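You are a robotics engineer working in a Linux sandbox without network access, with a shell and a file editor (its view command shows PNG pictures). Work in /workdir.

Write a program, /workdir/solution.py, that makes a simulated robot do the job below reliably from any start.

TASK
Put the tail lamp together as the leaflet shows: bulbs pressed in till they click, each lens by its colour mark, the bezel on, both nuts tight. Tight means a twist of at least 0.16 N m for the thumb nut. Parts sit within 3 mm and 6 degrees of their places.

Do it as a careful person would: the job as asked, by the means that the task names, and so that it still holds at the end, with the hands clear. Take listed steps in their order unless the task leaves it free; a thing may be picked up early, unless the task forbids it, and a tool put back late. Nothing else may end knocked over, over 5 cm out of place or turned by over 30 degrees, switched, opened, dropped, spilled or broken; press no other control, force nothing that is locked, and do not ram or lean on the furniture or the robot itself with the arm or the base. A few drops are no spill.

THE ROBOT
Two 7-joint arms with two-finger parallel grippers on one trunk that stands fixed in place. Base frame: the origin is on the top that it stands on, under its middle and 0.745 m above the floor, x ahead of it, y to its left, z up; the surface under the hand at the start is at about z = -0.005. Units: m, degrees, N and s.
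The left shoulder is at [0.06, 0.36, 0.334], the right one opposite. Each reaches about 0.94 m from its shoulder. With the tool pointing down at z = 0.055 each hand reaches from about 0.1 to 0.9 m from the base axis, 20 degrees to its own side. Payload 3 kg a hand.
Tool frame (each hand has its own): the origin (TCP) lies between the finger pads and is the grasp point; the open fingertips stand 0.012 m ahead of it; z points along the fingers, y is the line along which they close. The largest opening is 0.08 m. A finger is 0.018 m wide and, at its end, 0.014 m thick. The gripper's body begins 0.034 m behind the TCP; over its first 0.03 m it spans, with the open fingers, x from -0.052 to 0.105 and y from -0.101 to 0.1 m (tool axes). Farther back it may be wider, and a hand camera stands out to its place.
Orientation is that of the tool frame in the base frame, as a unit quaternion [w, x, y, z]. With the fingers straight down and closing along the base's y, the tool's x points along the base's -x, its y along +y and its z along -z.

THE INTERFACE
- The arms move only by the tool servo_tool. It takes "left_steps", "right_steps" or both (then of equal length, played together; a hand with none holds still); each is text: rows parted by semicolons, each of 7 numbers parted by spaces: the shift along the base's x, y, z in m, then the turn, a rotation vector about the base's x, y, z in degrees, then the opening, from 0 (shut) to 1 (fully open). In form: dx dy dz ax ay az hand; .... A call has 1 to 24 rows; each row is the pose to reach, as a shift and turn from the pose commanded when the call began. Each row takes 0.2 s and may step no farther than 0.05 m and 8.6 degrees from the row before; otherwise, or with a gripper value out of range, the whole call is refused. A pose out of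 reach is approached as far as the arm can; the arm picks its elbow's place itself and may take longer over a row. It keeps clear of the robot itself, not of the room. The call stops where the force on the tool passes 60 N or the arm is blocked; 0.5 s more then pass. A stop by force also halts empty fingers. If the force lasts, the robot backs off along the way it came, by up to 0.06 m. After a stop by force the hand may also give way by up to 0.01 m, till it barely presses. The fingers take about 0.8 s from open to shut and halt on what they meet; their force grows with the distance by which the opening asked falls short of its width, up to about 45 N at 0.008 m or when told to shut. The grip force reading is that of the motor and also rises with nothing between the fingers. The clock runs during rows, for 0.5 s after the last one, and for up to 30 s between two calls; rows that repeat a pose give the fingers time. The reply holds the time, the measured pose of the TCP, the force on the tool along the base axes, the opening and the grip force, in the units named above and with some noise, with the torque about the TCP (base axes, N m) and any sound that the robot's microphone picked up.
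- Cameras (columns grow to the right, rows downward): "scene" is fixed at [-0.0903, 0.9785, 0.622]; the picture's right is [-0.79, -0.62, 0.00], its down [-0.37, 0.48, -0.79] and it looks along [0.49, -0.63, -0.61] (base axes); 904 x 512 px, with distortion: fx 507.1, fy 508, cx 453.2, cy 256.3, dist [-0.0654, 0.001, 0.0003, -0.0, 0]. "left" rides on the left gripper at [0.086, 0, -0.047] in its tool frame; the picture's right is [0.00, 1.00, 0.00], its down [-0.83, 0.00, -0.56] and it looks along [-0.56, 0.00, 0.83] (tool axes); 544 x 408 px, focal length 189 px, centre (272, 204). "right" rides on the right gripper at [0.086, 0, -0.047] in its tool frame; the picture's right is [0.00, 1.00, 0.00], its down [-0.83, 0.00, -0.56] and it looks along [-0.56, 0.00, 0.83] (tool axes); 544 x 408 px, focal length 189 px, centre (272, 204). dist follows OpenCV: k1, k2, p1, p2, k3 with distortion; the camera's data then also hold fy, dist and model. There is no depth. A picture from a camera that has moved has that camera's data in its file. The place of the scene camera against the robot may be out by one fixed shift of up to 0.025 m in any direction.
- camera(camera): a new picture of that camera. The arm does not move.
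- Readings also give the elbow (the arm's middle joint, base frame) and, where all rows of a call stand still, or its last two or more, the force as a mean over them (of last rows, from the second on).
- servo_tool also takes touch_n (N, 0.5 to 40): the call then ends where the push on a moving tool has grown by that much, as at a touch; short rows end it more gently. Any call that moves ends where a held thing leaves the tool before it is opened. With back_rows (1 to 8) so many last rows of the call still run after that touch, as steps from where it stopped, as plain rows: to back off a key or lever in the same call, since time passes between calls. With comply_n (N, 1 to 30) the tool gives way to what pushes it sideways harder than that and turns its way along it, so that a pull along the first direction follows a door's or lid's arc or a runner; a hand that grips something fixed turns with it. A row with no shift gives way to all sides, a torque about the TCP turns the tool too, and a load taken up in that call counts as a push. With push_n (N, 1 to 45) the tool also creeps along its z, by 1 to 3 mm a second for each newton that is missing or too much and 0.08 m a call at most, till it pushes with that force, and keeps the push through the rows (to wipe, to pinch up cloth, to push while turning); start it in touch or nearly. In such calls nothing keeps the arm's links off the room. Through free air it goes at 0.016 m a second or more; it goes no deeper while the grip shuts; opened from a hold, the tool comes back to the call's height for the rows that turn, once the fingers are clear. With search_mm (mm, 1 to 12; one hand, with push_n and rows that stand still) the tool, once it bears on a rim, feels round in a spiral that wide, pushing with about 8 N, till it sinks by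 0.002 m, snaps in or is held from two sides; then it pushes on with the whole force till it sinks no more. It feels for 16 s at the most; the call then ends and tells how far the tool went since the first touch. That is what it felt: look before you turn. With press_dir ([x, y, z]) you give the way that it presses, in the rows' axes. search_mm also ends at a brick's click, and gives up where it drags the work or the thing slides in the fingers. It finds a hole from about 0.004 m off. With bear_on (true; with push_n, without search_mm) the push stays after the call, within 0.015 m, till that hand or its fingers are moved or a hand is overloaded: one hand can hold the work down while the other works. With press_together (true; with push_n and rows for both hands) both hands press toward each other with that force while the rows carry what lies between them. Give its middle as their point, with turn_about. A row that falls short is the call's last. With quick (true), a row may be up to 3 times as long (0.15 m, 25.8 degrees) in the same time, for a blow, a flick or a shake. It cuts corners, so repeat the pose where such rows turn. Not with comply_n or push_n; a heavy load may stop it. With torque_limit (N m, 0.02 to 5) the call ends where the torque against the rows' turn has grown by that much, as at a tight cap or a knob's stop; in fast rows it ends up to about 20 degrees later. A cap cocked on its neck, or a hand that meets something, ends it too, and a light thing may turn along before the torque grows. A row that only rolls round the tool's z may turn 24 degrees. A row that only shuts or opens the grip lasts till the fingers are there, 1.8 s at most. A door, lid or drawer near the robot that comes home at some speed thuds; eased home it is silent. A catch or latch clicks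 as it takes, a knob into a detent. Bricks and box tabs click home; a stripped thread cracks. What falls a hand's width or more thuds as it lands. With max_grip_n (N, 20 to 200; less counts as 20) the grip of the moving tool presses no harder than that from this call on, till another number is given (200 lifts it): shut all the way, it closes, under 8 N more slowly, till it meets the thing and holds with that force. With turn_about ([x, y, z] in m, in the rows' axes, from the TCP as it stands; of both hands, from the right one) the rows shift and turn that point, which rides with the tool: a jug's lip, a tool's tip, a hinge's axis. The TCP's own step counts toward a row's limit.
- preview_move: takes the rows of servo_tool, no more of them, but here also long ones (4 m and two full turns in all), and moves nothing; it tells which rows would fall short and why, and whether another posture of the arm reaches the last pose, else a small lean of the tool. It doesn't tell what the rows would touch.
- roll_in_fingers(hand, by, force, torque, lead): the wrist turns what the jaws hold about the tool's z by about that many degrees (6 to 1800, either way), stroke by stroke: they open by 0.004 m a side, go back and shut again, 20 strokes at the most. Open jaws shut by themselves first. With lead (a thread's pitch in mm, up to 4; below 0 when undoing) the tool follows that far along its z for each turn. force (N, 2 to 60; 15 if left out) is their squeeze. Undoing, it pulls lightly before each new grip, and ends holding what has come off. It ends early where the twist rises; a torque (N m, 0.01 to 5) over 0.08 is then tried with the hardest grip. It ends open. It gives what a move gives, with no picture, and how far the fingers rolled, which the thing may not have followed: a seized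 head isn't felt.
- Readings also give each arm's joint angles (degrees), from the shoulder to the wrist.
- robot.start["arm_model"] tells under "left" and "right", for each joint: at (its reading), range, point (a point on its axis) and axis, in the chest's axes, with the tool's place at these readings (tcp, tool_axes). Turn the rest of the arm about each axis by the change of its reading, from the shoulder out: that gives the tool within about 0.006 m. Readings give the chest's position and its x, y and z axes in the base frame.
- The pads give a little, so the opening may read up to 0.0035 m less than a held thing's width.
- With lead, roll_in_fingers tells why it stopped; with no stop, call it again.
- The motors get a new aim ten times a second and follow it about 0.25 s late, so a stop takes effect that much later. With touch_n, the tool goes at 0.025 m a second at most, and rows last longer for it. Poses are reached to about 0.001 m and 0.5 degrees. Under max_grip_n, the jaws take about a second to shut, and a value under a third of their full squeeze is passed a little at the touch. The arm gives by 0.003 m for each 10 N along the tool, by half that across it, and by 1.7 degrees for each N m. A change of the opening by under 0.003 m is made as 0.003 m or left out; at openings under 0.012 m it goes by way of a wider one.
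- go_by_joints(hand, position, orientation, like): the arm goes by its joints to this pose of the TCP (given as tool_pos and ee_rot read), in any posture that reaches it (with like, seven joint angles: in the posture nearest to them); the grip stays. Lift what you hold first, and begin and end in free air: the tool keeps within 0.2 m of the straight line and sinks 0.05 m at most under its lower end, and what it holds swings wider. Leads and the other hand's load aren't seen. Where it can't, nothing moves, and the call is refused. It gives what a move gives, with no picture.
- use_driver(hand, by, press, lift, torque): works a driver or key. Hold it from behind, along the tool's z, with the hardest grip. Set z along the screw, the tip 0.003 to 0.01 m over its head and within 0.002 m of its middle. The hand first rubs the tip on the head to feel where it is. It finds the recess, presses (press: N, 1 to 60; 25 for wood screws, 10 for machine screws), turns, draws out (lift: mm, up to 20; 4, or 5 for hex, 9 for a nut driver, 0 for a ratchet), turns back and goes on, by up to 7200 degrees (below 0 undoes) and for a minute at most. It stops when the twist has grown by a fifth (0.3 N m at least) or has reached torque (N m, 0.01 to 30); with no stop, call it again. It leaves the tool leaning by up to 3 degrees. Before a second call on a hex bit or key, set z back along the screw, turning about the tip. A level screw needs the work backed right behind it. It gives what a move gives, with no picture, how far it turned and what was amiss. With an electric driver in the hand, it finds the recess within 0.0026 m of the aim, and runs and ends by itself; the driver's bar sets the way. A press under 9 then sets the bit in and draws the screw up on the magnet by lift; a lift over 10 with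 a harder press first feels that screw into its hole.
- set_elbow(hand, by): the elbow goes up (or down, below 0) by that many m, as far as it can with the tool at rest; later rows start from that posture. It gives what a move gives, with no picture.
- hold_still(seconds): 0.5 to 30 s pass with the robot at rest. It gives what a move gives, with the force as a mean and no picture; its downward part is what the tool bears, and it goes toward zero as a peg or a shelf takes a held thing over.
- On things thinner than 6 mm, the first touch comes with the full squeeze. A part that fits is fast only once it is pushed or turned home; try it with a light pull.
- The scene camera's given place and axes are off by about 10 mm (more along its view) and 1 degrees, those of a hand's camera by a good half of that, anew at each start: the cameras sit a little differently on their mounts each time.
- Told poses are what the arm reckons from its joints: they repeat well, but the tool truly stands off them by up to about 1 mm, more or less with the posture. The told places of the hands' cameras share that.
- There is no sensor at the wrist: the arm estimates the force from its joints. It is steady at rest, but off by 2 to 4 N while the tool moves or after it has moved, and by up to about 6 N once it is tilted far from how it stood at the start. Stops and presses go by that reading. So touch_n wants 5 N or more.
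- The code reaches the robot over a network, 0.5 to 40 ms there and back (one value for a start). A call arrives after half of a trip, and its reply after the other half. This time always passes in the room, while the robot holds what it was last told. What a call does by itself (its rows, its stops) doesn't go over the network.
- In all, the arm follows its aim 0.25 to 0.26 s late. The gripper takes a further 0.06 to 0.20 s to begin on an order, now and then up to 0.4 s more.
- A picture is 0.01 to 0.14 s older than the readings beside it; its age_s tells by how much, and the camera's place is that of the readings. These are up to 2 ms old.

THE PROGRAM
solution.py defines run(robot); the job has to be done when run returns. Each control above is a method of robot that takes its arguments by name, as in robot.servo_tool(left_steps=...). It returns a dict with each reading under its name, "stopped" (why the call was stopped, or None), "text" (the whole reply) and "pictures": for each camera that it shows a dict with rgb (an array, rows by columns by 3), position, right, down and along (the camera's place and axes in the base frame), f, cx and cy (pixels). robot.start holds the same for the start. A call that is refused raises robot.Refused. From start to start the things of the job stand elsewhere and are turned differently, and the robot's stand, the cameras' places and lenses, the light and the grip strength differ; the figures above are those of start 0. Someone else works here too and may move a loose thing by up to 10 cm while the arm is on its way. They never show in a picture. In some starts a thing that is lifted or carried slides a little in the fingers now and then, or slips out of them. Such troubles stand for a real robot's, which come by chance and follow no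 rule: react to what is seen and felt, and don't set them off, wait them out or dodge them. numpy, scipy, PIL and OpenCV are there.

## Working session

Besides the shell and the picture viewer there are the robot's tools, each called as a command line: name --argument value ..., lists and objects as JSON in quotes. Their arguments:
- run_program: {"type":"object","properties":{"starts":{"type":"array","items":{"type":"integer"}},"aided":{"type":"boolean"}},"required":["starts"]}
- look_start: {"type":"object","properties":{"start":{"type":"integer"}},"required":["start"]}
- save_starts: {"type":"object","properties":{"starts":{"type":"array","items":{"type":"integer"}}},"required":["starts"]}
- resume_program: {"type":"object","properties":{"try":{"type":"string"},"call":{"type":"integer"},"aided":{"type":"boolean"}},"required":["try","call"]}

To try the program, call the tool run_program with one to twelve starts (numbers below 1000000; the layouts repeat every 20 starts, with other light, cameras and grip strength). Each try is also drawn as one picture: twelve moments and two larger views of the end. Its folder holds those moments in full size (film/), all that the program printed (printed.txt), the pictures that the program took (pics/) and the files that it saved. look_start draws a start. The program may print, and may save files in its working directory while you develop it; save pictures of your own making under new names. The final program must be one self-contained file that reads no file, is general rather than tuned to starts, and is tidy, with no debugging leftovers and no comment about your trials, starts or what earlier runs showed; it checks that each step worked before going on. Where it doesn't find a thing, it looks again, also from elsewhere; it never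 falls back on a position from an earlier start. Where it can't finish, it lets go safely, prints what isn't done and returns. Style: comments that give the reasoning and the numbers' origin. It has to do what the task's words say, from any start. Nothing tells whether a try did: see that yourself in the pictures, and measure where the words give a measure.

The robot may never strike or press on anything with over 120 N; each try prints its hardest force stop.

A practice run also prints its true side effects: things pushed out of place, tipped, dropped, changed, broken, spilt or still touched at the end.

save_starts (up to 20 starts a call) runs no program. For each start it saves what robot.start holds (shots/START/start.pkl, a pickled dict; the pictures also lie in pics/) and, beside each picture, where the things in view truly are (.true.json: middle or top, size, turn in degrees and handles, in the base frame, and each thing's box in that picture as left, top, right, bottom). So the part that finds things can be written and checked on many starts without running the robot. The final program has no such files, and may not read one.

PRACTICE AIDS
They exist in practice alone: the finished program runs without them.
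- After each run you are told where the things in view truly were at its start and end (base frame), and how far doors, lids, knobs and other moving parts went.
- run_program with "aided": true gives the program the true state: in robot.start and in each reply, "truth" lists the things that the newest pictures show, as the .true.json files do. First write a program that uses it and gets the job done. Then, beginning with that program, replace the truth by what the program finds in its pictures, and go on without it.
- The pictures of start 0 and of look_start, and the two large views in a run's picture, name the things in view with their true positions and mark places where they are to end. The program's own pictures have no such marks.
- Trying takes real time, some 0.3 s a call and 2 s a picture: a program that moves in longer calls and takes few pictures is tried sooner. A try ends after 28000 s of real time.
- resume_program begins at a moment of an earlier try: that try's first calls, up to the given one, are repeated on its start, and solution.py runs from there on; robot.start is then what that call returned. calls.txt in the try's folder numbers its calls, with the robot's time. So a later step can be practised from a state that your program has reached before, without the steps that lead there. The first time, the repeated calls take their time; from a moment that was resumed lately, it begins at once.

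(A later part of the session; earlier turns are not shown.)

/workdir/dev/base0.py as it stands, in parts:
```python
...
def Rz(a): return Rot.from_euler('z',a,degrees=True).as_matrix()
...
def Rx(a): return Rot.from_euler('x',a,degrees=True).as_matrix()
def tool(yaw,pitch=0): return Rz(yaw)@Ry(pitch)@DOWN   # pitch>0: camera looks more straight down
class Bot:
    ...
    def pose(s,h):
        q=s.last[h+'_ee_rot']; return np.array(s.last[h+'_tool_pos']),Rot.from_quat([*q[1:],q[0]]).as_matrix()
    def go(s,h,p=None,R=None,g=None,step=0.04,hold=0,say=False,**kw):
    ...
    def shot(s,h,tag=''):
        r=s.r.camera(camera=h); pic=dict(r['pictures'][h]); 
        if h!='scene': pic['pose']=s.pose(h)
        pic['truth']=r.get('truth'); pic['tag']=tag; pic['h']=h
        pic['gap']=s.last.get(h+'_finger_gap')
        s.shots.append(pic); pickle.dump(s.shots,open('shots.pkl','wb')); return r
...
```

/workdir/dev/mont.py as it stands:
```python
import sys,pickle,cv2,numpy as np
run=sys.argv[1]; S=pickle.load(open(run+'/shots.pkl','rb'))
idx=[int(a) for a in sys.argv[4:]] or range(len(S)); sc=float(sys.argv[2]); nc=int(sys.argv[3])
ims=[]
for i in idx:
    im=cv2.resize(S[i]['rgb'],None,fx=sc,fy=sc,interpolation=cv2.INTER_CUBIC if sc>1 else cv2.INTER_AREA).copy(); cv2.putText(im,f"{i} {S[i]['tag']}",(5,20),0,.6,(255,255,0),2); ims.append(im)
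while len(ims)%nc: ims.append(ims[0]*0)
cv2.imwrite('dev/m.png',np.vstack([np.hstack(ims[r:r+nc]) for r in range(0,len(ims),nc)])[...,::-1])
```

View /workdir/dev/m.png

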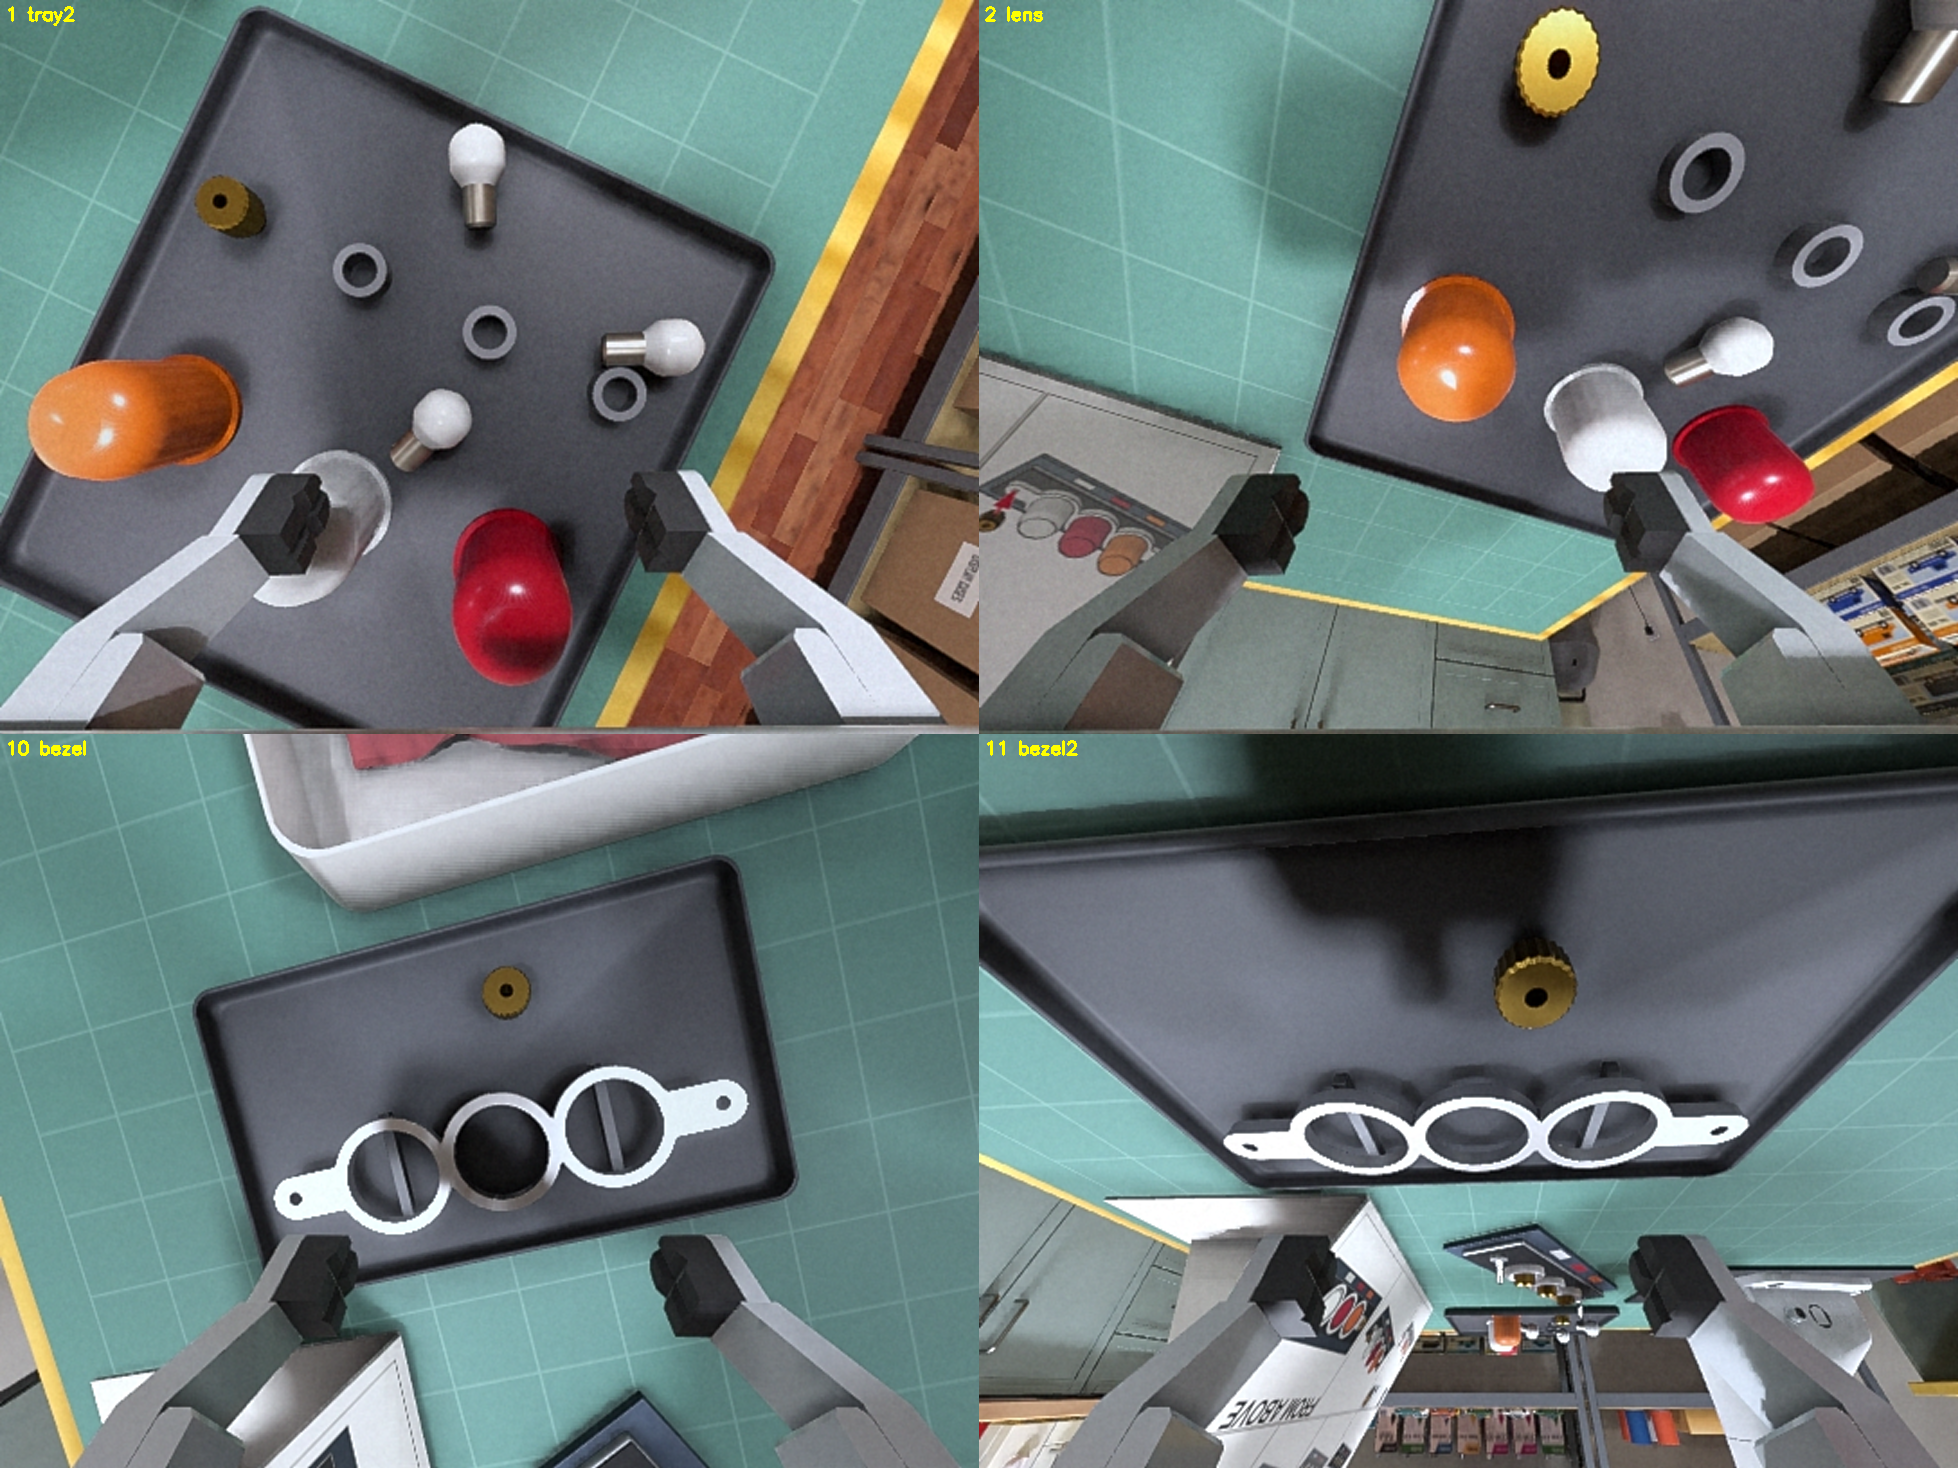

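```bash
cd /workdir; grep -A1 -e '^--' runs/003_start0/printed.txt | cut -c1-400; tail -6 runs/003_start0/calls.txt; cat > dev/ex2.py <<'E'
def run(robot):
    b=Bot(robot)
    for h in('left','right'):
        p,R=b.pose(h); b.go(h,[p[0],p[1],max(p[2],0.33)])
    b.go('right',[0.38,-0.38,0.33],tool(0))
    b.go('left',[0.38,0.55,0.33],tool(0))
    b.go('left',[0.42,0.3,0.3],tool(0))
    def v(h,p,yaw,pitch=0,roll=0):
        R=Rz(yaw)@Rx(roll)@tool(0,pitch)
        b.go(h,p,R,hold=1); e=b.pose(h)[0]-p
        if np.linalg.norm(e)>0.003: print(b.last['text']); b.go(h,p,R,hold=1)
        print(p,yaw,pitch,roll,e.round(4),b.last[h+'_joint angles'],b.last[h+'_wrist_force']); b.shot(h,f'{yaw} {pitch} {roll}')
    c=[0.35,0.15,0.13]
    for y in (30,-30,-90,-150,-210): v('left',c,y)
    v('left',[0.33,0.13,0.13],-135,34)
    v('left',[0.33,0.13,0.24],-90,34)
    v('left',[0.36,0.13,0.09],-45,34)
    v('left',[0.36,0.13,0.09],-45,15,25)
    v('left',[0.36,0.13,0.09],-45,15,-25)
    v('left',[0.34,0.15,0.055],-45,0)
    v('left',[0.34,0.15,0.055],-225,0)
    v('left',[0.34,0.15,0.055],-135,0)
    v('left',[0.34,0.15,0.055],45,0)
    v('left',[0.36,0.18,0.12],45,30)
E
cat dev/base0.py dev/ex2.py > solution.py
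```

```text
23 21.0 s camera
24 22.6 s servo_tool
25 25.3 s servo_tool
26 25.3 s camera
27 27.0 s servo_tool
28 27.1 s camera
```

run_program --starts '[5,4,19]' --aided true

```text
start 5: the program ran to its end; ended at 47 s after 35 calls; force stops 0; side effects: none; picture: runs/004_start5/film.png
truly, at the start (base frame, m): lamp body middle [0.328, 0.159, 0.014], turned -135.0 degrees; orange lens middle [0.461, 0.455, 0.023], turned -96.0 degrees; red lens middle [0.477, 0.624, 0.023], turned -96.0 degrees; white lens middle [0.479, 0.538, 0.023], turned -96.0 degrees; chrome bezel middle [0.343, -0.086, 0.01], turned -2.0 degrees; pearl bulb middle [0.399, 0.661, 0.01], turned 160.0 degrees; pearl bulb middle [0.366, 0.555, 0.01], turned -10.0 degrees; pearl bulb middle [0.371, 0.514, 0.02], turned -96.0 degrees; thumb nut middle [0.365, 0.451, 0.008], turned -96.0 degrees; thumb nut middle [0.321, -0.16, 0.008], turned -92.0 degrees; tail lamp leaflet middle [0.637, 0.154, 0.128], turned -94.0 degrees; black parts tray middle [0.429, 0.543, 0.002], turned -96.0 degrees; black parts tray middle [0.342, -0.116, 0.002], turned -92.0 degrees
truly, at the end (base frame, m): lamp body middle [0.328, 0.159, 0.014], turned -135.0 degrees; orange lens middle [0.461, 0.455, 0.023], turned -96.0 degrees; red lens middle [0.477, 0.624, 0.023], turned -96.0 degrees; white lens middle [0.479, 0.538, 0.023], turned -96.0 degrees; chrome bezel middle [0.343, -0.086, 0.01], turned -2.0 degrees; pearl bulb middle [0.399, 0.661, 0.01], turned 160.0 degrees; pearl bulb middle [0.366, 0.555, 0.01], turned -10.0 degrees; pearl bulb middle [0.371, 0.514, 0.02], turned -96.0 degrees; thumb nut middle [0.365, 0.451, 0.008], turned -96.0 degrees; thumb nut middle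 [0.321, -0.16, 0.008], turned -92.0 degrees; tail lamp leaflet middle [0.637, 0.154, 0.128], turned -94.0 degrees; red t-shirt middle [0.31, -0.363, 0.024], its own corners (two of the hem, then the upper outer ends) [[0.331, -0.376, 0.001], [0.303, -0.359, 0.052], [0.211, -0.352, 0.0], [0.406, -0.369, 0.0]], the middle of its top edge [0.227, -0.268, 0.003], 23% lying open; black parts tray middle [0.342, -0.116, 0.002], turned -92.0 degrees; shallow basket middle [0.313, -0.35, 0.02], turned -6.0 degrees; black parts tray middle [0.429, 0.543, 0.002], turned -96.0 degrees
[0.35, 0.15, 0.13] 30 0 0 [-0.0005  0.0001  0.001 ] [-1.5, -9.3, 41.2, 163.8, 15.0, 23.7, 55.4] [0.8, 0.5, 0.8]
[0.35, 0.15, 0.13] -30 0 0 [ 0.0005 -0.0005 -0.0004] [6.4, -7.9, 32.1, 163.6, 10.3, 23.5, -1.6] [1.0, -0.1, 1.4]
[0.35, 0.15, 0.13] -90 0 0 [ 0.0002  0.0001 -0.0007] [13.8, -7.4, 23.9, 163.8, 7.4, 23.2, -58.9] [1.1, -0.4, 1.6]
[0.35, 0.15, 0.13] -150 0 0 [ 0.      0.0001 -0.0002] [20.9, -7.3, 16.3, 163.9, 4.6, 23.2, -117.4] [0.3, 0.8, 0.7]
[0.35, 0.15, 0.13] -210 0 0 [-0.0001  0.      0.0007] [27.8, -7.2, 8.7, 163.8, 2.9, 23.5, -176.1] [0.7, -0.6, 0.8]
[0.33, 0.13, 0.13] -135 34 0 [-0.0001  0.0002 -0.0001] [-7.2, -6.6, 58.8, 159.1, -48.7, 39.3, -41.5] [0.4, 0.5, 1.3]
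[0.33, 0.13, 0.24] -90 34 0 [-0.0002  0.0001  0.    ] [-2.4, -16.9, 52.5, 144.3, -9.8, 71.6, -39.3] [0.7, 0.9, 0.7]
[0.36, 0.13, 0.09] -45 34 0 [ 0.0002 -0.0001 -0.0007] [-8.0, 24.5, 45.7, 134.7, -22.1, 65.4, 11.7] [1.0, -0.4, -0.1]
[0.36, 0.13, 0.09] -45 15 25 [-0.0002  0.0003  0.001 ] [1.6, 12.9, 42.0, 147.0, -45.0, 49.7, 39.9] [0.6, -1.2, 1.4]
[0.36, 0.13, 0.09] -45 15 -25 [ 0.0005  0.     -0.0005] [-29.7, 21.0, 56.9, 146.0, 1.7, 44.5, -20.7] [-0.1, 0.0, -0.1]
[0.34, 0.15, 0.055] -45 0 0 [-0.0006  0.0001  0.0004] [0.8, 11.2, 27.8, 162.0, -32.6, 9.7, 15.1] [0.3, 0.6, 1.6]
[0.34, 0.15, 0.055] -225 0 0 [ 0.0002 -0.0004 -0.0003] [-34.5, 22.8, 56.4, 157.7, -64.4, 20.8, -142.4] [0.7, -0.3, 0.8]
[0.34, 0.15, 0.055] -135 0 0 [ 0.0007  0.0001 -0.0003] [-17.4, 15.1, 42.4, 159.9, -48.4, 13.6, -63.3] [0.0, 0.2, 0.0]
[0.34, 0.15, 0.055] 45 0 0 [-0.0008  0.0005  0.    ] [22.2, 9.5, 11.1, 163.4, -13.2, 7.7, 91.2] [0.3, -0.5, 1.7]
[0.36, 0.18, 0.12] 45 30 0 [ 0.0002 -0.0007  0.0003] [-13.0, -0.4, 35.1, 155.5, 40.7, 45.0, 32.8] [0.2, 1.5, -1.0]

start 4: the program ran to its end; ended at 43 s after 35 calls; force stops 0; side effects: none; picture: runs/004_start4/film.png
truly, at the start (base frame, m): lamp body middle [0.323, 0.175, 0.012], turned 51.0 degrees; orange lens middle [0.385, 0.409, 0.02], turned -88.0 degrees; red lens middle [0.38, 0.579, 0.02], turned -88.0 degrees; white lens middle [0.392, 0.494, 0.02], turned -88.0 degrees; chrome bezel middle [0.336, -0.155, 0.008], turned 1.0 degrees; pearl bulb middle [0.264, 0.57, 0.008], turned 87.0 degrees; pearl bulb middle [0.3, 0.54, 0.008], turned 146.0 degrees; pearl bulb middle [0.231, 0.511, 0.008], turned 134.0 degrees; thumb nut middle [0.245, 0.389, 0.006], turned 25.0 degrees; thumb nut middle [0.318, -0.23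, 0.006], turned -89.0 degrees; tail lamp leaflet middle [0.603, 0.068, 0.125], turned -90.0 degrees; black parts tray middle [0.342, 0.493, 0.0], turned -88.0 degrees
truly, at the end (base frame, m): lamp body middle [0.323, 0.175, 0.012], turned 51.0 degrees; orange lens middle [0.385, 0.409, 0.02], turned -88.0 degrees; red lens middle [0.38, 0.579, 0.02], turned -88.0 degrees; white lens middle [0.392, 0.494, 0.02], turned -88.0 degrees; chrome bezel middle [0.336, -0.155, 0.008], turned 1.0 degrees; pearl bulb middle [0.264, 0.57, 0.008], turned 87.0 degrees; pearl bulb middle [0.3, 0.54, 0.008], turned 146.0 degrees; pearl bulb middle [0.231, 0.511, 0.008], turned 134.0 degrees; thumb nut middle [0.245, 0.389, 0.006], turned 25.0 degrees; thumb nut middle [0.318, -0.23, 0.006], turned -89.0 degrees; tail lamp leaflet middle [0.603, 0.068, 0.125], turned -90.0 degrees; red t-shirt middle [0.338, -0.421, 0.022], its own corners (two of the hem, then the upper outer ends) [[0.36, -0.431, -0.002], [0.331, -0.418, 0.049], [0.238, -0.423, -0.002], [0.434, -0.415, -0.002]], the middle of its top edge [0.244, -0.338, 0.0], 23% lying open; shallow basket middle [0.339, -0.408, 0.018], turned 2.0 degrees; black parts tray middle [0.342, 0.493, 0.0], turned -88.0 degrees; black parts tray middle [0.336, -0.185, 0.0], turned -89.0 degrees
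[0.35, 0.15, 0.13] 30 0 0 [ 0.0004  0.0004 -0.0001] [-14.3, -11.2, 55.5, 163.2, 22.6, 24.6, 50.1] [0.1, -0.7, 0.6]
[0.35, 0.15, 0.13] -30 0 0 [ 0.     -0.0004 -0.0002] [-4.5, -9.2, 44.3, 163.4, 15.5, 24.2, -4.6] [-0.3, -1.0, -0.9]
[0.35, 0.15, 0.13] -90 0 0 [ 0.0001 -0.0005  0.0001] [4.5, -8.1, 34.2, 163.4, 11.5, 24.2, -62.2] [0.6, -1.1, -1.3]
[0.35, 0.15, 0.13] -150 0 0 [-0.0003  0.0006  0.0002] [12.6, -7.8, 25.3, 163.8, 8.5, 23.6, -120.2] [-0.2, 0.4, -0.8]
[0.35, 0.15, 0.13] -210 0 0 [-0.0001  0.0004 -0.0002] [20.0, -7.3, 17.2, 163.8, 5.4, 23.3, -177.9] [-1.1, 0.0, 0.6]
[0.33, 0.13, 0.13] -135 34 0 [0.0003 0.0003 0.0002] [-26.0, -21.4, 81.8, 161.6, -25.4, 29.7, -57.8] [-0.4, 0.1, 1.4]
[0.33, 0.13, 0.24] -90 34 0 [ 0.     -0.0007  0.    ] [-16.3, -24.9, 66.3, 144.2, -1.8, 71.0, -46.3] [1.8, 0.8, 0.2]
[0.36, 0.13, 0.09] -45 34 0 [-0.0002 -0.0002 -0.0001] [-80.6, -32.5, 121.5, 134.7, 25.0, 66.4, -26.5] [1.5, -1.8, 0.1]
[0.36, 0.13, 0.09] -45 15 25 [0.0002 0.0005 0.0003] [-54.5, -36.5, 109.3, 149.4, 19.6, 39.3, -6.3] [-0.4, -1.3, 0.5]
[0.36, 0.13, 0.09] -45 15 -25 [ 0.     -0.0003  0.0004] [-94.2, -19.9, 126.6, 142.8, 43.2, 58.0, -51.7] [0.6, -0.7, -0.6]
[0.34, 0.15, 0.055] -45 0 0 [-0.0002 -0.0002 -0.0003] [-81.5, -17.7, 131.8, 159.1, 55.6, 15.6, -47.6] [-0.5, -1.1, 0.2]
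[0.34, 0.15, 0.055] -225 0 0 [0.0002 0.0003 0.0001] [-58.2, -36.2, 112.5, 156.1, 77.0, 34.0, 119.4] [-0.2, -1.6, -0.6]
[0.34, 0.15, 0.055] -135 0 0 [0.0002 0.0004 0.0001] [-50.8, -50.8, 107.2, 155.5, 85.5, 47.9, 118.7] [-0.4, -0.4, -0.4]
[0.34, 0.15, 0.055] 45 0 0 [ 0.     -0.0002  0.0001] [-52.4, -46.8, 108.2, 155.6, 83.9, 44.3, 27.0] [-0.5, -0.4, 0.2]
[0.36, 0.18, 0.12] 45 30 0 [ 0.0002 -0.0002  0.0005] [-67.7, -32.1, 91.6, 152.1, 66.3, 69.2, 15.9] [0.1, 0.1, -0.8]

start 19: the program ran to its end; ended at 41 s after 35 calls; force stops 0; side effects: none; picture: runs/004_start19/film.png
truly, at the start (base frame, m): lamp body middle [0.324, 0.169, 0.011], turned -129.0 degrees; orange lens middle [0.449, 0.381, 0.02], turned -94.0 degrees; red lens middle [0.461, 0.551, 0.02], turned -94.0 degrees; white lens middle [0.465, 0.466, 0.02], turned -94.0 degrees; chrome bezel middle [0.362, -0.181, 0.007], turned -10.0 degrees; pearl bulb middle [0.314, 0.581, 0.007], turned -74.0 degrees; pearl bulb middle [0.3, 0.467, 0.007], turned 161.0 degrees; pearl bulb middle [0.358, 0.438, 0.017], turned -94.0 degrees; thumb nut middle [0.353, 0.375, 0.005], turned -94.0 degrees; black parts tray middle [0.415, 0.469, -0.001], turned -94.0 degrees; black parts tray middle [0.357, -0.211, -0.001], turned -100.0 degrees
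truly, at the end (base frame, m): lamp body middle [0.324, 0.169, 0.011], turned -129.0 degrees; orange lens middle [0.449, 0.381, 0.02], turned -94.0 degrees; red lens middle [0.461, 0.551, 0.02], turned -94.0 degrees; white lens middle [0.465, 0.466, 0.02], turned -94.0 degrees; chrome bezel middle [0.362, -0.181, 0.007], turned -10.0 degrees; pearl bulb middle [0.314, 0.581, 0.007], turned -74.0 degrees; pearl bulb middle [0.3, 0.467, 0.007], turned 161.0 degrees; pearl bulb middle [0.358, 0.438, 0.017], turned -94.0 degrees; thumb nut middle [0.353, 0.375, 0.005], turned -94.0 degrees; thumb nut middle [0.329, -0.251, 0.005], turned -100.0 degrees; tail lamp leaflet middle [0.638, 0.089, 0.125], turned -96.0 degrees; black parts tray middle [0.415, 0.469, -0.001], turned -94.0 degrees; red t-shirt middle [0.297, -0.44, 0.021], its own corners (two of the hem, then the upper outer ends) [[0.317, -0.453, -0.002], [0.29, -0.435, 0.049], [0.197, -0.427, -0.003], [0.393, -0.447, -0.003]], the middle of its top edge [0.215, -0.344, 0.0], 23% lying open; shallow basket middle [0.3, -0.427, 0.017], turned -6.0 degrees; black parts tray middle [0.357, -0.211, -0.001], turned -100.0 degrees
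[0.35, 0.15, 0.13] 30 0 0 [0.0001 0.0008 0.    ] [-12.6, -11.0, 53.6, 163.3, 22.7, 24.7, 49.8] [-3.7, 1.3, 0.8]
[0.35, 0.15, 0.13] -30 0 0 [0.0003 0.0001 0.    ] [-2.9, -9.2, 42.6, 163.7, 15.9, 23.4, -5.2] [-1.7, 1.9, -0.1]
[0.35, 0.15, 0.13] -90 0 0 [-0.0004 -0.001   0.    ] [5.8, -8.2, 33.1, 163.8, 11.0, 23.2, -61.6] [-1.2, 3.1, 1.9]
[0.35, 0.15, 0.13] -150 0 0 [-0.0002  0.0006  0.0002] [13.6, -7.7, 24.1, 163.8, 7.5, 23.5, -119.3] [-0.8, 3.0, 2.4]
[0.35, 0.15, 0.13] -210 0 0 [ 0.0004 -0.0001 -0.0005] [17.3, -7.3, 20.2, 163.8, 6.4, 23.0, -178.6] [-3.4, 1.2, 2.0]
[0.33, 0.13, 0.13] -135 34 0 [0.0002 0.0003 0.    ] [-25.8, -20.7, 81.2, 161.5, -26.6, 30.0, -56.8] [-1.3, 1.4, 1.1]
[0.33, 0.13, 0.24] -90 34 0 [-0.0006  0.      0.0007] [-16.1, -25.2, 65.8, 144.3, -1.3, 71.0, -46.8] [-3.9, 3.7, 3.4]
[0.36, 0.13, 0.09] -45 34 0 [ 0.      0.0002 -0.0013] [-80.4, -32.9, 121.6, 134.6, 24.9, 66.4, -26.3] [-1.8, 1.2, 2.2]
[0.36, 0.13, 0.09] -45 15 25 [ 0.0003 -0.0004  0.001 ] [-54.6, -36.2, 109.2, 149.3, 19.6, 39.6, -6.7] [-2.6, 3.6, 2.2]
[0.36, 0.13, 0.09] -45 15 -25 [ 0.     -0.0001  0.    ] [-93.7, -19.8, 126.4, 143.0, 43.0, 57.6, -51.4] [-0.3, 0.1, 1.8]
[0.34, 0.15, 0.055] -45 0 0 [-0.0002  0.     -0.0001] [-81.9, -17.4, 132.1, 159.1, 56.1, 15.5, -48.3] [-2.3, 1.9, 1.4]
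[0.34, 0.15, 0.055] -225 0 0 [0.     0.0003 0.0006] [-58.0, -35.7, 112.4, 156.3, 77.8, 33.4, 118.6] [-0.7, 1.7, 1.7]
[0.34, 0.15, 0.055] -135 0 0 [ 0.0005 -0.0005  0.0003] [-51.2, -49.5, 107.5, 155.5, 85.5, 46.5, 118.7] [-3.3, 1.6, 1.0]
[0.34, 0.15, 0.055] 45 0 0 [0.0005 0.0005 0.0003] [-52.9, -45.7, 108.5, 155.6, 83.2, 43.2, 26.7] [-1.7, 2.6, 3.6]
[0.36, 0.18, 0.12] 45 30 0 [-0.0009  0.0006 -0.0005] [-67.9, -30.1, 91.8, 152.4, 65.0, 67.5, 16.7] [-1.6, 1.2, 1.4]
```

```bash
cd /workdir; python3 dev/mont.py runs/004_start19 0.9 4 0 1 2 3 4 5 6 7 8 10 11 12
```

```text
(no output)
```

View /workdir/dev/m.png

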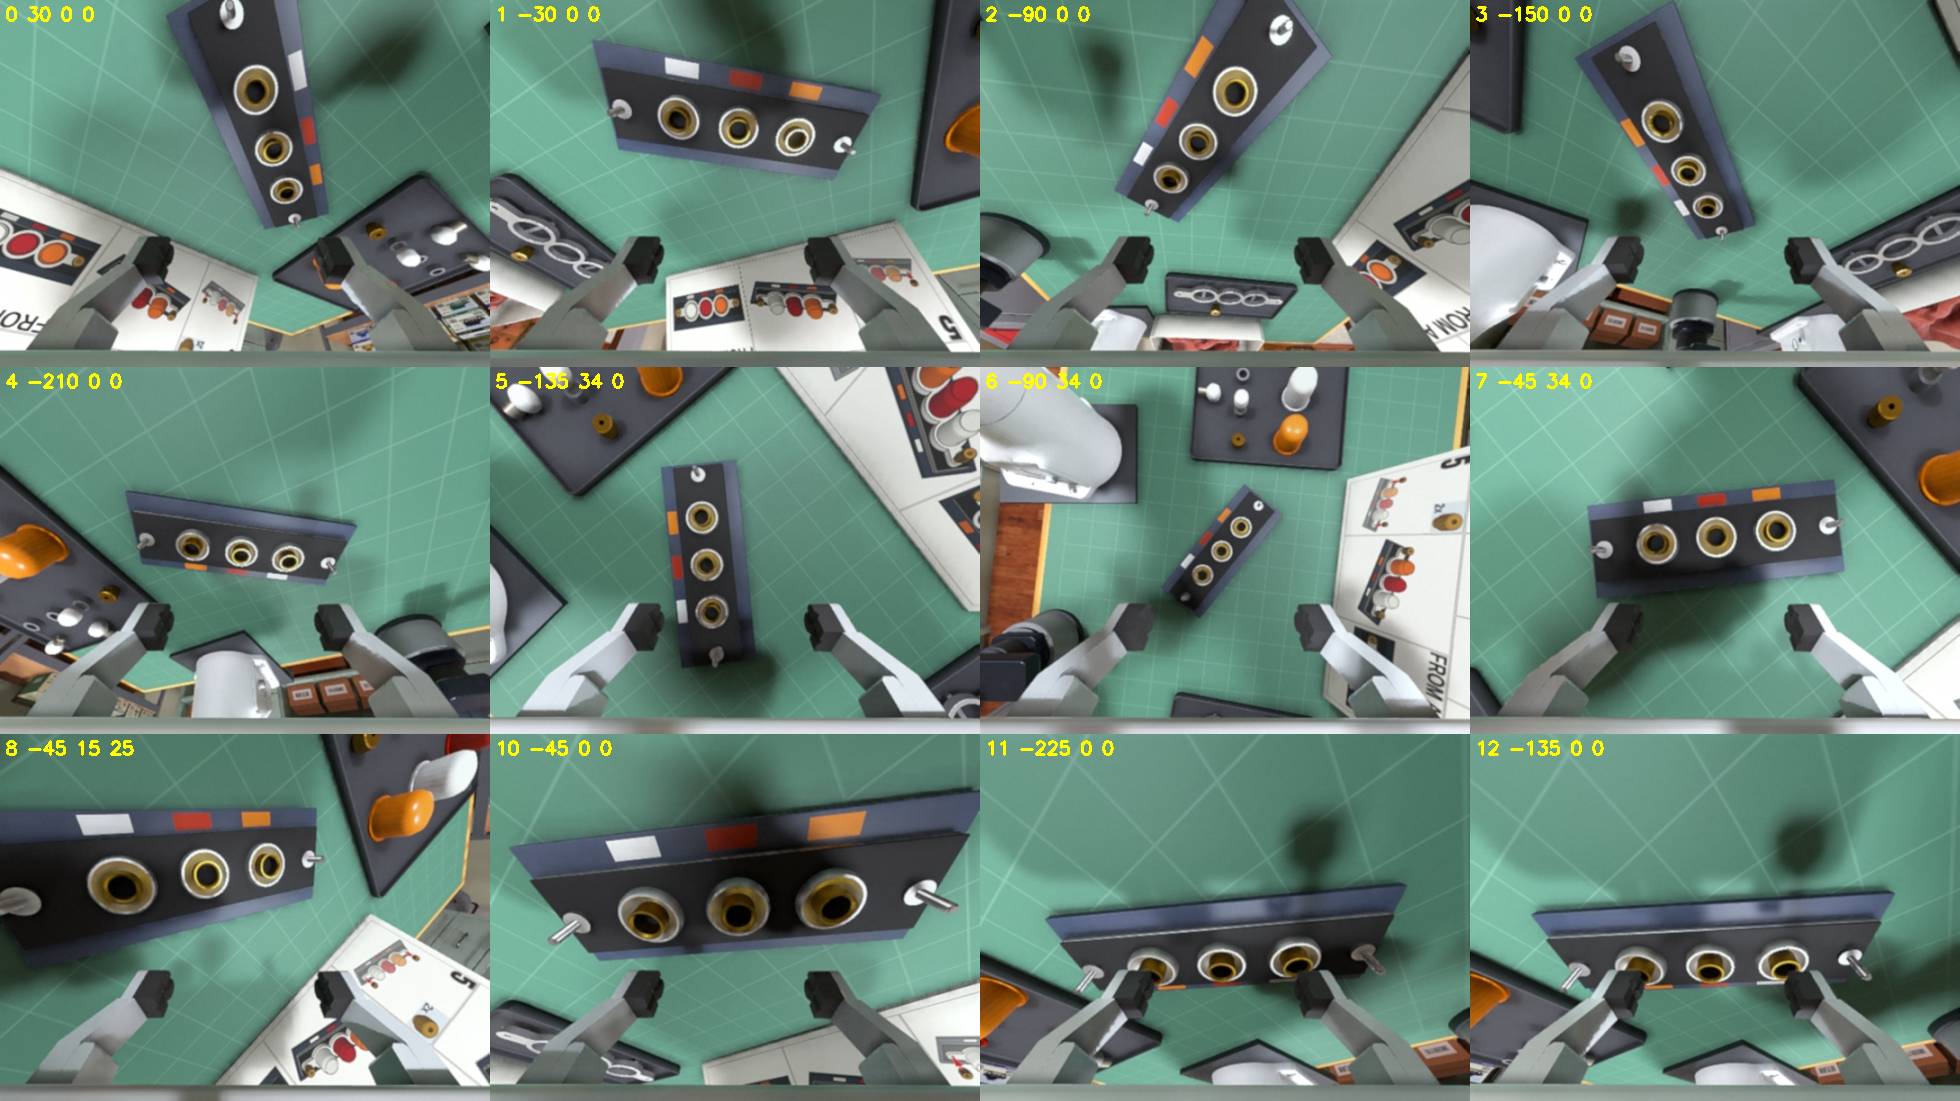

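```bash
cd /workdir; cat > dev/cal0.py <<'E'
import sys,pickle,numpy as np,cv2
from scipy.spatial.transform import Rotation as Rot
from scipy import ndimage as ni
from scipy.optimize import least_squares
np.set_printoptions(suppress=True,precision=3,linewidth=200)
def told(s): return np.c_[s['right'],s['down'],s['along']],np.array(s['position'])
def cam(s,m):
    R,p=told(s); return R@Rot.from_rotvec(m[3:6]).as_matrix(),p+R@m[:3]
def rays(s,uv,m):
    f=s['f']*(1+(m[6] if len(m)>6 else 0)); c=np.array([s['cx']-.5,s['cy']-.5])+(m[8:10]*100 if len(m)>8 else 0)
    xy=(uv-c)/f
    if len(m)>7: xy=xy*(1+m[7]*(xy**2).sum(1))[:,None]
    R,p=cam(s,m); return p,np.c_[xy,np.ones(len(xy))]@R.T
def ground(s,uv,m,z):
    p,d=rays(s,uv,m); t=(z-p[2])/d[:,2]; return (p+d*t[:,None])[:,:2],t
def ridges(s):
    im=s['rgb'].astype(np.float32); b=cv2.GaussianBlur(im,(0,0),1.5)
    green=(b[...,1]>1.15*b[...,0])&(b[...,1]>0.9*b[...,2])&(b[...,1]>40)&(2*b[...,1]>1.13*(b[...,0]+b[...,2]))
    green[250:]=0
    green=cv2.erode(green.astype(np.uint8),np.ones((9,9)),borderValue=0)>0
    g=np.log(im@np.float32([.4,.4,.2])+10); sg=1.7
    D=lambda a,b: ni.gaussian_filter(g,sg,order=(b,a))
    gx,gy,xx,xy,yy=D(1,0),D(0,1),D(2,0),D(1,1),D(0,2)
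    lam=(xx+yy)/2-np.hypot((xx-yy)/2,xy); a=.5*np.arctan2(2*xy,xx-yy)+np.pi/2
    nx,ny=np.cos(a),np.sin(a); t=-(gx*nx+gy*ny)/np.minimum(lam,-1e-9)
    ok=green&(abs(t*nx)<.5)&(abs(t*ny)<.5)&(lam<-0.003)
    v,u=np.nonzero(ok); n=np.c_[nx[ok],ny[ok]]
    return np.c_[u,v]+n*t[ok][:,None],np.c_[-n[:,1],n[:,0]],-lam[ok]
def calib(S,extra=0,z=-0.005,verbose=True,m0=None):
    Rg=[ridges(s) for s in S]; m=np.zeros(6+extra)
    if m0 is not None: m[:6]=m0[:6]
    def geo(m,z):
        out=[]
        for s,(uv,tg,w) in zip(S,Rg):
            P,t=ground(s,uv,m,z); d=ground(s,uv+tg,m,z)[0]-P; e=ground(s,uv+np.c_[tg[:,1],-tg[:,0]],m,z)[0]-P
            a=np.arctan2(d[:,1],d[:,0]); sc=abs(-np.sin(a)*e[:,0]+np.cos(a)*e[:,1])
            out.append((P,a,sc,(t>0)&(sc<0.003)))
        return out
    G=geo(m,z); ang=np.angle(sum((np.exp(4j*a)*ok).sum() for P,a,sc,ok in G))/4
    pitch=.05
    P,a,sc,ok=G[0]; off=[]
    for k in(0,1):
        n=np.array([np.cos(ang+k*np.pi/2),np.sin(ang+k*np.pi/2)]); sel=ok&(abs(np.cos(a-ang-k*np.pi/2))<.15)
        off.append(np.angle(np.exp(2j*np.pi*(P[sel]-[.35,.15])@n/pitch).sum())/2/np.pi)
    x=np.r_[z,ang,off,pitch,m]
    for it in range(len(S)+5):
        G=geo(x[5:],x[0]); obs=[]
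        for i,(P,a,sc,ok) in enumerate(G[:it+1]):
            for k in(0,1):
                n=np.array([np.cos(x[1]+k*np.pi/2),np.sin(x[1]+k*np.pi/2)]); sel=ok&(abs(np.cos(a-x[1]-k*np.pi/2))<.2)
                c=(P-[.35,.15])@n/x[4]-x[2+k]; ph=np.angle(np.exp(2j*np.pi*c[sel]).sum())/2/np.pi
                idx=np.round(c-ph); sel&=abs(c-ph-idx)<(.15 if i>=it-1 else .05)
                obs.append((i,k,Rg[i][0][sel],idx[sel],sc[sel]))
        def res(x,parts=False):
            r=[]
            for i,k,uv,idx,sc in obs:
                n=np.array([np.cos(x[1]+k*np.pi/2),np.sin(x[1]+k*np.pi/2)])
                r.append(((ground(S[i],uv,x[5:],x[0])[0]-[.35,.15])@n-(idx+x[2+k])*x[4])/sc)
            if parts: return r
            return np.concatenate(r+[x[5:8]/.005*.3,[(x[4]-.05)/(.00001 if it<len(S) else .01)],x[11:]/(1e-5 if it<len(S) else 1)])
        x=least_squares(res,x,loss='soft_l1',f_scale=.3,x_scale='jac',max_nfev=15).x
    r=res(x,True)
    if verbose: print('z %.2f ang %.2f pitch %.3f'%(x[0]*1e3,np.degrees(x[1]),x[4]*1e3),'t',x[5:8]*1e3,'r',np.degrees(x[8:11]),x[11:],'mad',np.median(abs(np.concatenate(r))).round(3),len(np.concatenate(r)))
    if verbose>1: print(np.array([np.median(a) for a in r]).round(2))
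    return x
if __name__=='__main__':
  for run in sys.argv[1:]:
    S=pickle.load(open(run+'/shots.pkl','rb'))
    T=[(s['pose'][1].T@told(s)[0],s['pose'][1].T@(told(s)[1]-s['pose'][0])) for s in S]
    print(np.mean([t[0] for t in T],0).ravel()*1000,np.mean([t[1] for t in T],0)*1e3,np.std([t[1] for t in T],0)*1e3)
    x=calib(S,verbose=2); np.save(run+'/cal.npy',x); calib(S,4,verbose=2); calib(S[:5]); calib(S[:7])
E
python3 dev/cal0.py runs/004_start{5,4,19}
```

```text
[  -0.157 -826.509 -562.902  999.99    -0.312    0.123   -0.25  -562.892  826.51 ] [ 86.237   0.619 -46.673] [0.11  0.209 0.142]
z -4.46 ang -5.42 pitch 49.894 t [  1.165  -1.044 -13.037] r [-0.013 -0.413 -0.022] [] mad 0.27 39753
[ 0.04 -0.15 -0.   -0.01  0.24 -0.1   0.15 -0.29  0.15 -0.05  0.    0.04  0.38 -0.1  -0.12  0.04 -0.4   0.07  0.02  0.03 -0.23  0.31 -0.68  0.39  0.21  0.09  0.48 -0.04  0.3  -0.24]
z -4.55 ang -5.41 pitch 49.965 t [  1.232  -1.193 -12.96 ] r [-0.014 -0.384 -0.031] [-0.001  0.001  0.002 -0.001] mad 0.267 39755
[ 0.03 -0.19 -0.03 -0.03  0.2  -0.11  0.13 -0.26  0.15 -0.06 -0.05  0.05  0.36 -0.15 -0.1   0.05 -0.4   0.05 -0.04  0.02 -0.15  0.3  -0.68  0.35  0.28  0.07  0.44  0.01  0.33 -0.26]
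z 0.55 ang -13.06 pitch 31.384 t [ 8.288 -8.754 61.66 ] r [-0.015 -4.701  6.301] [] mad 0.259 14793
z -4.07 ang -5.47 pitch 49.650 t [  1.182  -1.227 -12.227] r [-0.073 -0.438  0.02 ] [] mad 0.218 20829
[  -1.111 -826.891 -562.393 1000.002   -1.064   -0.411   -0.281 -562.387  826.882] [ 86.136   0.676 -46.689] [0.152 0.203 0.151]
z -7.30 ang 1.40 pitch 50.273 t [-1.335  2.051  0.284] r [0.035 0.335 0.146] [] mad 0.276 37713
[-0.04 -0.26  0.11 -0.09  0.15 -0.17  0.25 -0.33  0.12 -0.13  0.47  0.13  0.32  0.06 -0.04 -0.2  -0.24  0.48 -0.08  0.37 -1.28 -0.41  0.14  0.11 -0.25  0.31 -0.41  0.31  0.14  0.1 ]
z -7.42 ang 1.43 pitch 50.284 t [-1.121  1.934  0.388] r [0.035 0.4   0.131] [ 0.001  0.001  0.006 -0.001] mad 0.272 37712
[ 0.05 -0.3   0.14 -0.15  0.1  -0.17  0.21 -0.27  0.15 -0.06  0.39  0.23  0.2   0.07 -0.01 -0.2  -0.29  0.45 -0.15  0.32 -0.99 -0.27  0.06  0.03 -0.27  0.25 -0.39  0.44  0.25  0.06]
z 72.36 ang -44.55 pitch 0.958 t [  1.026  13.483 131.017] r [  0.449 -25.04   38.623] [] mad 0.872 7773
z 21.17 ang 0.66 pitch 35.444 t [-0.311  7.83  35.903] r [ 0.033 -0.058  0.732] [] mad 0.217 16453
[   1.031 -826.784 -562.574 1000.001    1.026    0.323    0.32  -562.571  826.777] [ 86.238   0.629 -46.69 ] [0.129 0.208 0.138]
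z -7.70 ang -6.21 pitch 49.985 t [-0.548  5.725  2.429] r [ 0.465  0.077 -0.294] [] mad 0.204 41529
[ 0.1  -0.61 -0.18  0.05  0.19  0.01  0.08 -0.25 -0.16 -0.27  0.24  0.    0.06  0.04  0.01 -0.2  -0.    0.17 -0.02  0.16 -0.39  0.33  0.03  0.27 -0.05  0.21 -0.14  0.18  0.24 -0.01]
z -7.84 ang -6.20 pitch 50.069 t [-0.461  5.535  2.473] r [ 0.469  0.097 -0.302] [-0.     0.001  0.002 -0.002] mad 0.198 41532
[ 0.12 -0.62 -0.18  0.02  0.15  0.02  0.07 -0.21 -0.15 -0.27  0.19  0.02  0.09 -0.03  0.01 -0.22  0.01  0.16 -0.06  0.14 -0.23  0.44  0.02  0.24 -0.07  0.16 -0.14  0.2   0.25 -0.02]
z 45.22 ang -2.14 pitch 29.577 t [-4.028 19.984 39.76 ] r [ 0.443  2.364 -3.658] [] mad 0.186 16130
z -6.91 ang -6.25 pitch 49.829 t [-0.601  6.007  2.404] r [ 0.436  0.081 -0.271] [] mad 0.173 21941
```

```bash
cd /workdir; cat > dev/z.py <<'E'
import pickle,cv2,numpy as np
rows=[]
for run,i in (('004_start5',7),('004_start4',7),('004_start19',7)):
    S=pickle.load(open(f'runs/{run}/shots.pkl','rb'))
    im=(255*(S[i]['rgb']/255)**.7).astype(np.uint8)
    med=(255*(np.mean([s['rgb'] for s in S],0)/255)**.7).astype(np.uint8)
    rows.append(np.hstack([cv2.resize(a,None,fx=4.5,fy=4.5,interpolation=cv2.INTER_CUBIC) for a in (im[245:335,110:210],im[245:335,335:435],med[245:335,110:210],med[245:335,335:435])]))
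cv2.imwrite('dev/m.png',np.vstack(rows)[...,::-1])
E
python3 dev/z.py
```

```text
(no output)
```

View /workdir/dev/m.png

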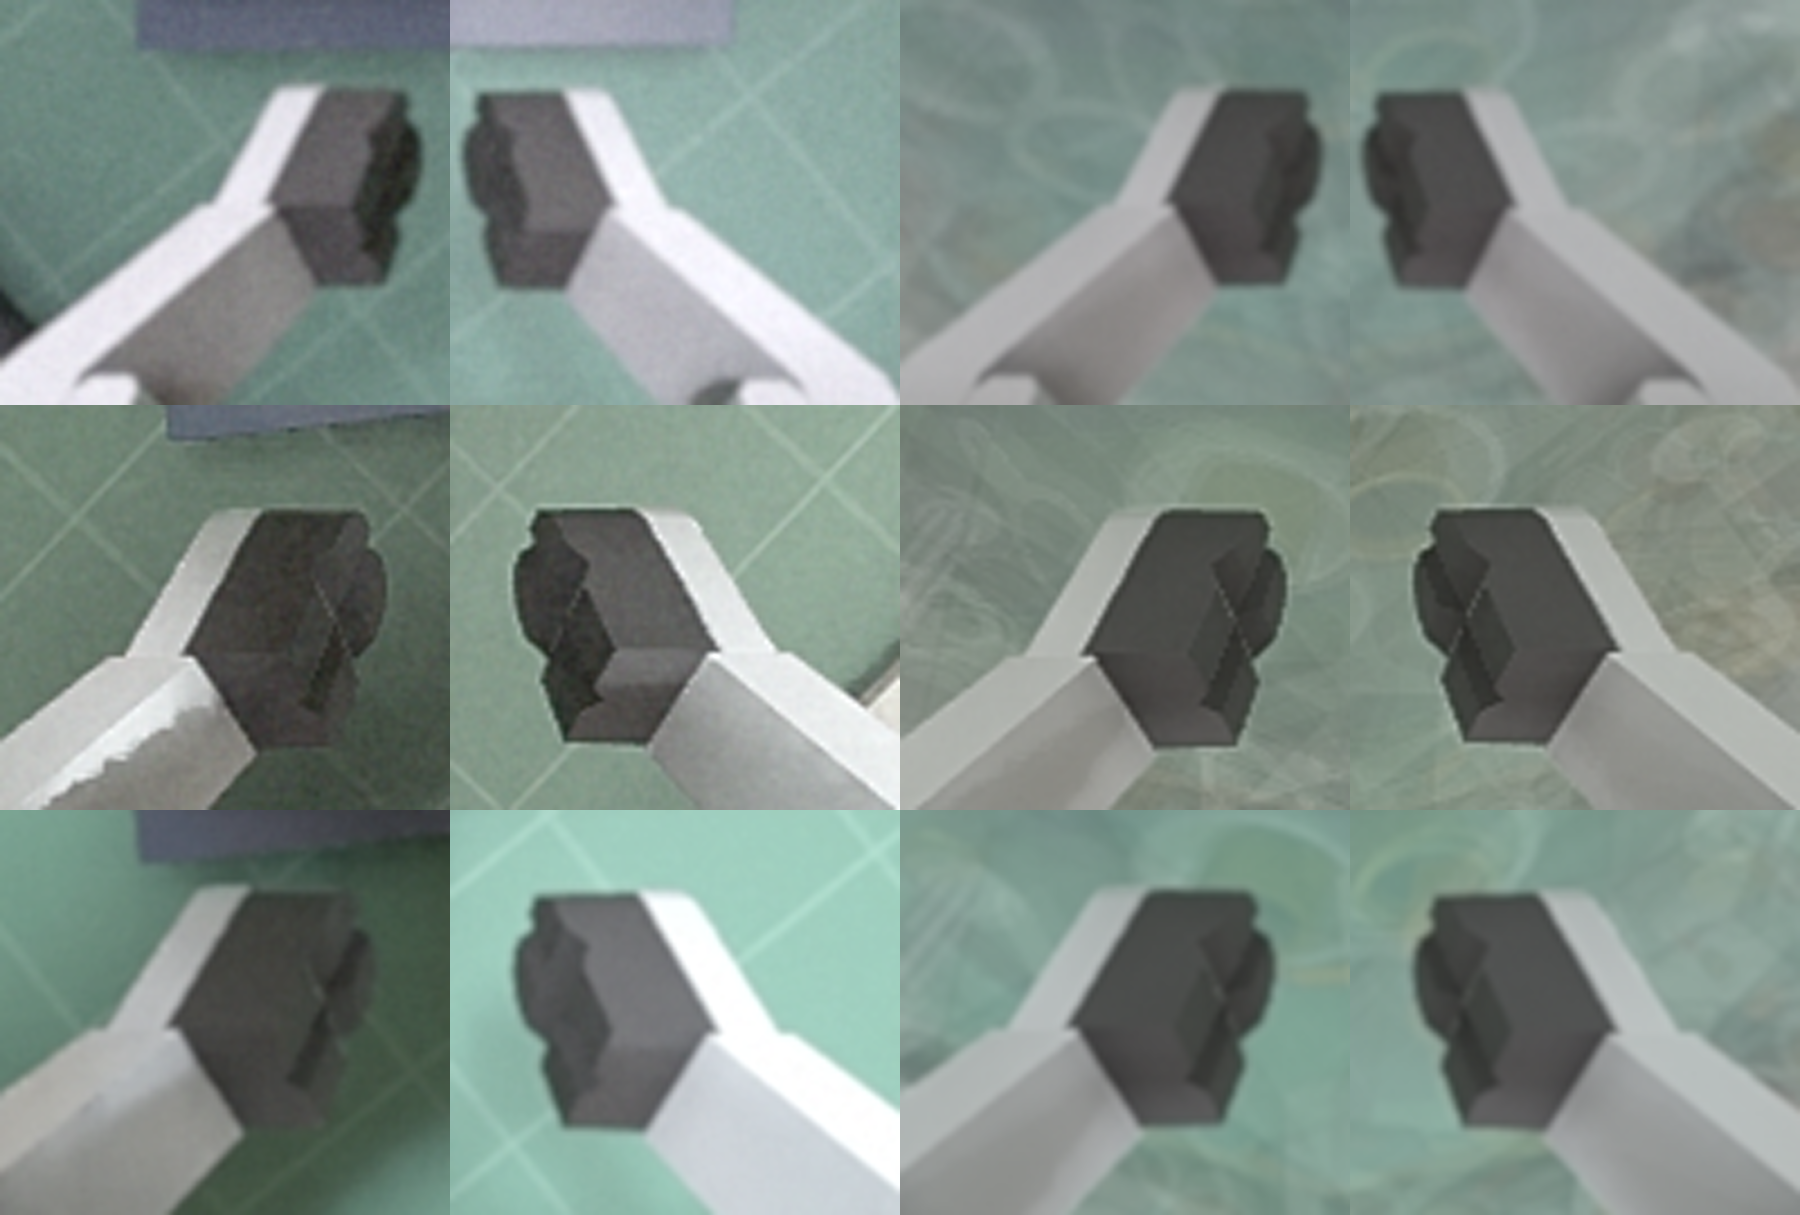

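```bash
cd /workdir; cat > dev/geo.py <<'E'
import sys; sys.path.insert(0,'dev')
from cal0 import *
def load(run):
    S=pickle.load(open(run+'/shots.pkl','rb')); x=np.load(run+'/cal.npy')
    for s in S: s['R'],s['p']=cam(s,x[5:11]); s['im']=s['rgb'].astype(np.float32)
    return S,x[0]
def proj(s,X):
    c=(X-s['p'])@s['R']; return c[...,:2]/c[...,2:]*s['f']+[s['cx']-.5,s['cy']-.5]
def samp(im,uv): return cv2.remap(im,uv[...,0].astype(np.float32),uv[...,1].astype(np.float32),cv2.INTER_CUBIC)
def Rz(a): return Rot.from_euler('z',a,degrees=True).as_matrix()
if __name__=='__main__':
    S,z=load('runs/004_start4'); o=np.array([.323,.175,z]); R=Rz(51)
    X,Y=np.meshgrid(np.arange(-.03,.14,.00025),np.arange(.055,-.055,-.00025)); ims=[]
    for h in (3,5,10,12,16,20,24,30,38):
        P=np.stack([X,Y,X*0+h/1e3],-1)@R.T+o
        im=np.mean([samp(s['im'],proj(s,P)) for s in S[1:6]+S[7:10]+S[14:]],0); im=(255*(np.clip(im,0,255)/255)**.7).astype(np.uint8)
        cv2.putText(im,str(h),(5,30),0,1,(255,255,0),2); ims.append(im)
    cv2.imwrite('dev/m.png',np.vstack([np.hstack(ims[r:r+3]) for r in (0,3,6)])[...,::-1])
    cv2.imwrite('dev/m2.png',cv2.resize((255*(np.vstack([S[10]['rgb'][60:270],S[13]['rgb'][0:290]])/255)**.7).astype(np.uint8),None,fx=3,fy=3,interpolation=cv2.INTER_CUBIC)[...,::-1])
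E
python3 dev/geo.py
```

```text
(no output)
```

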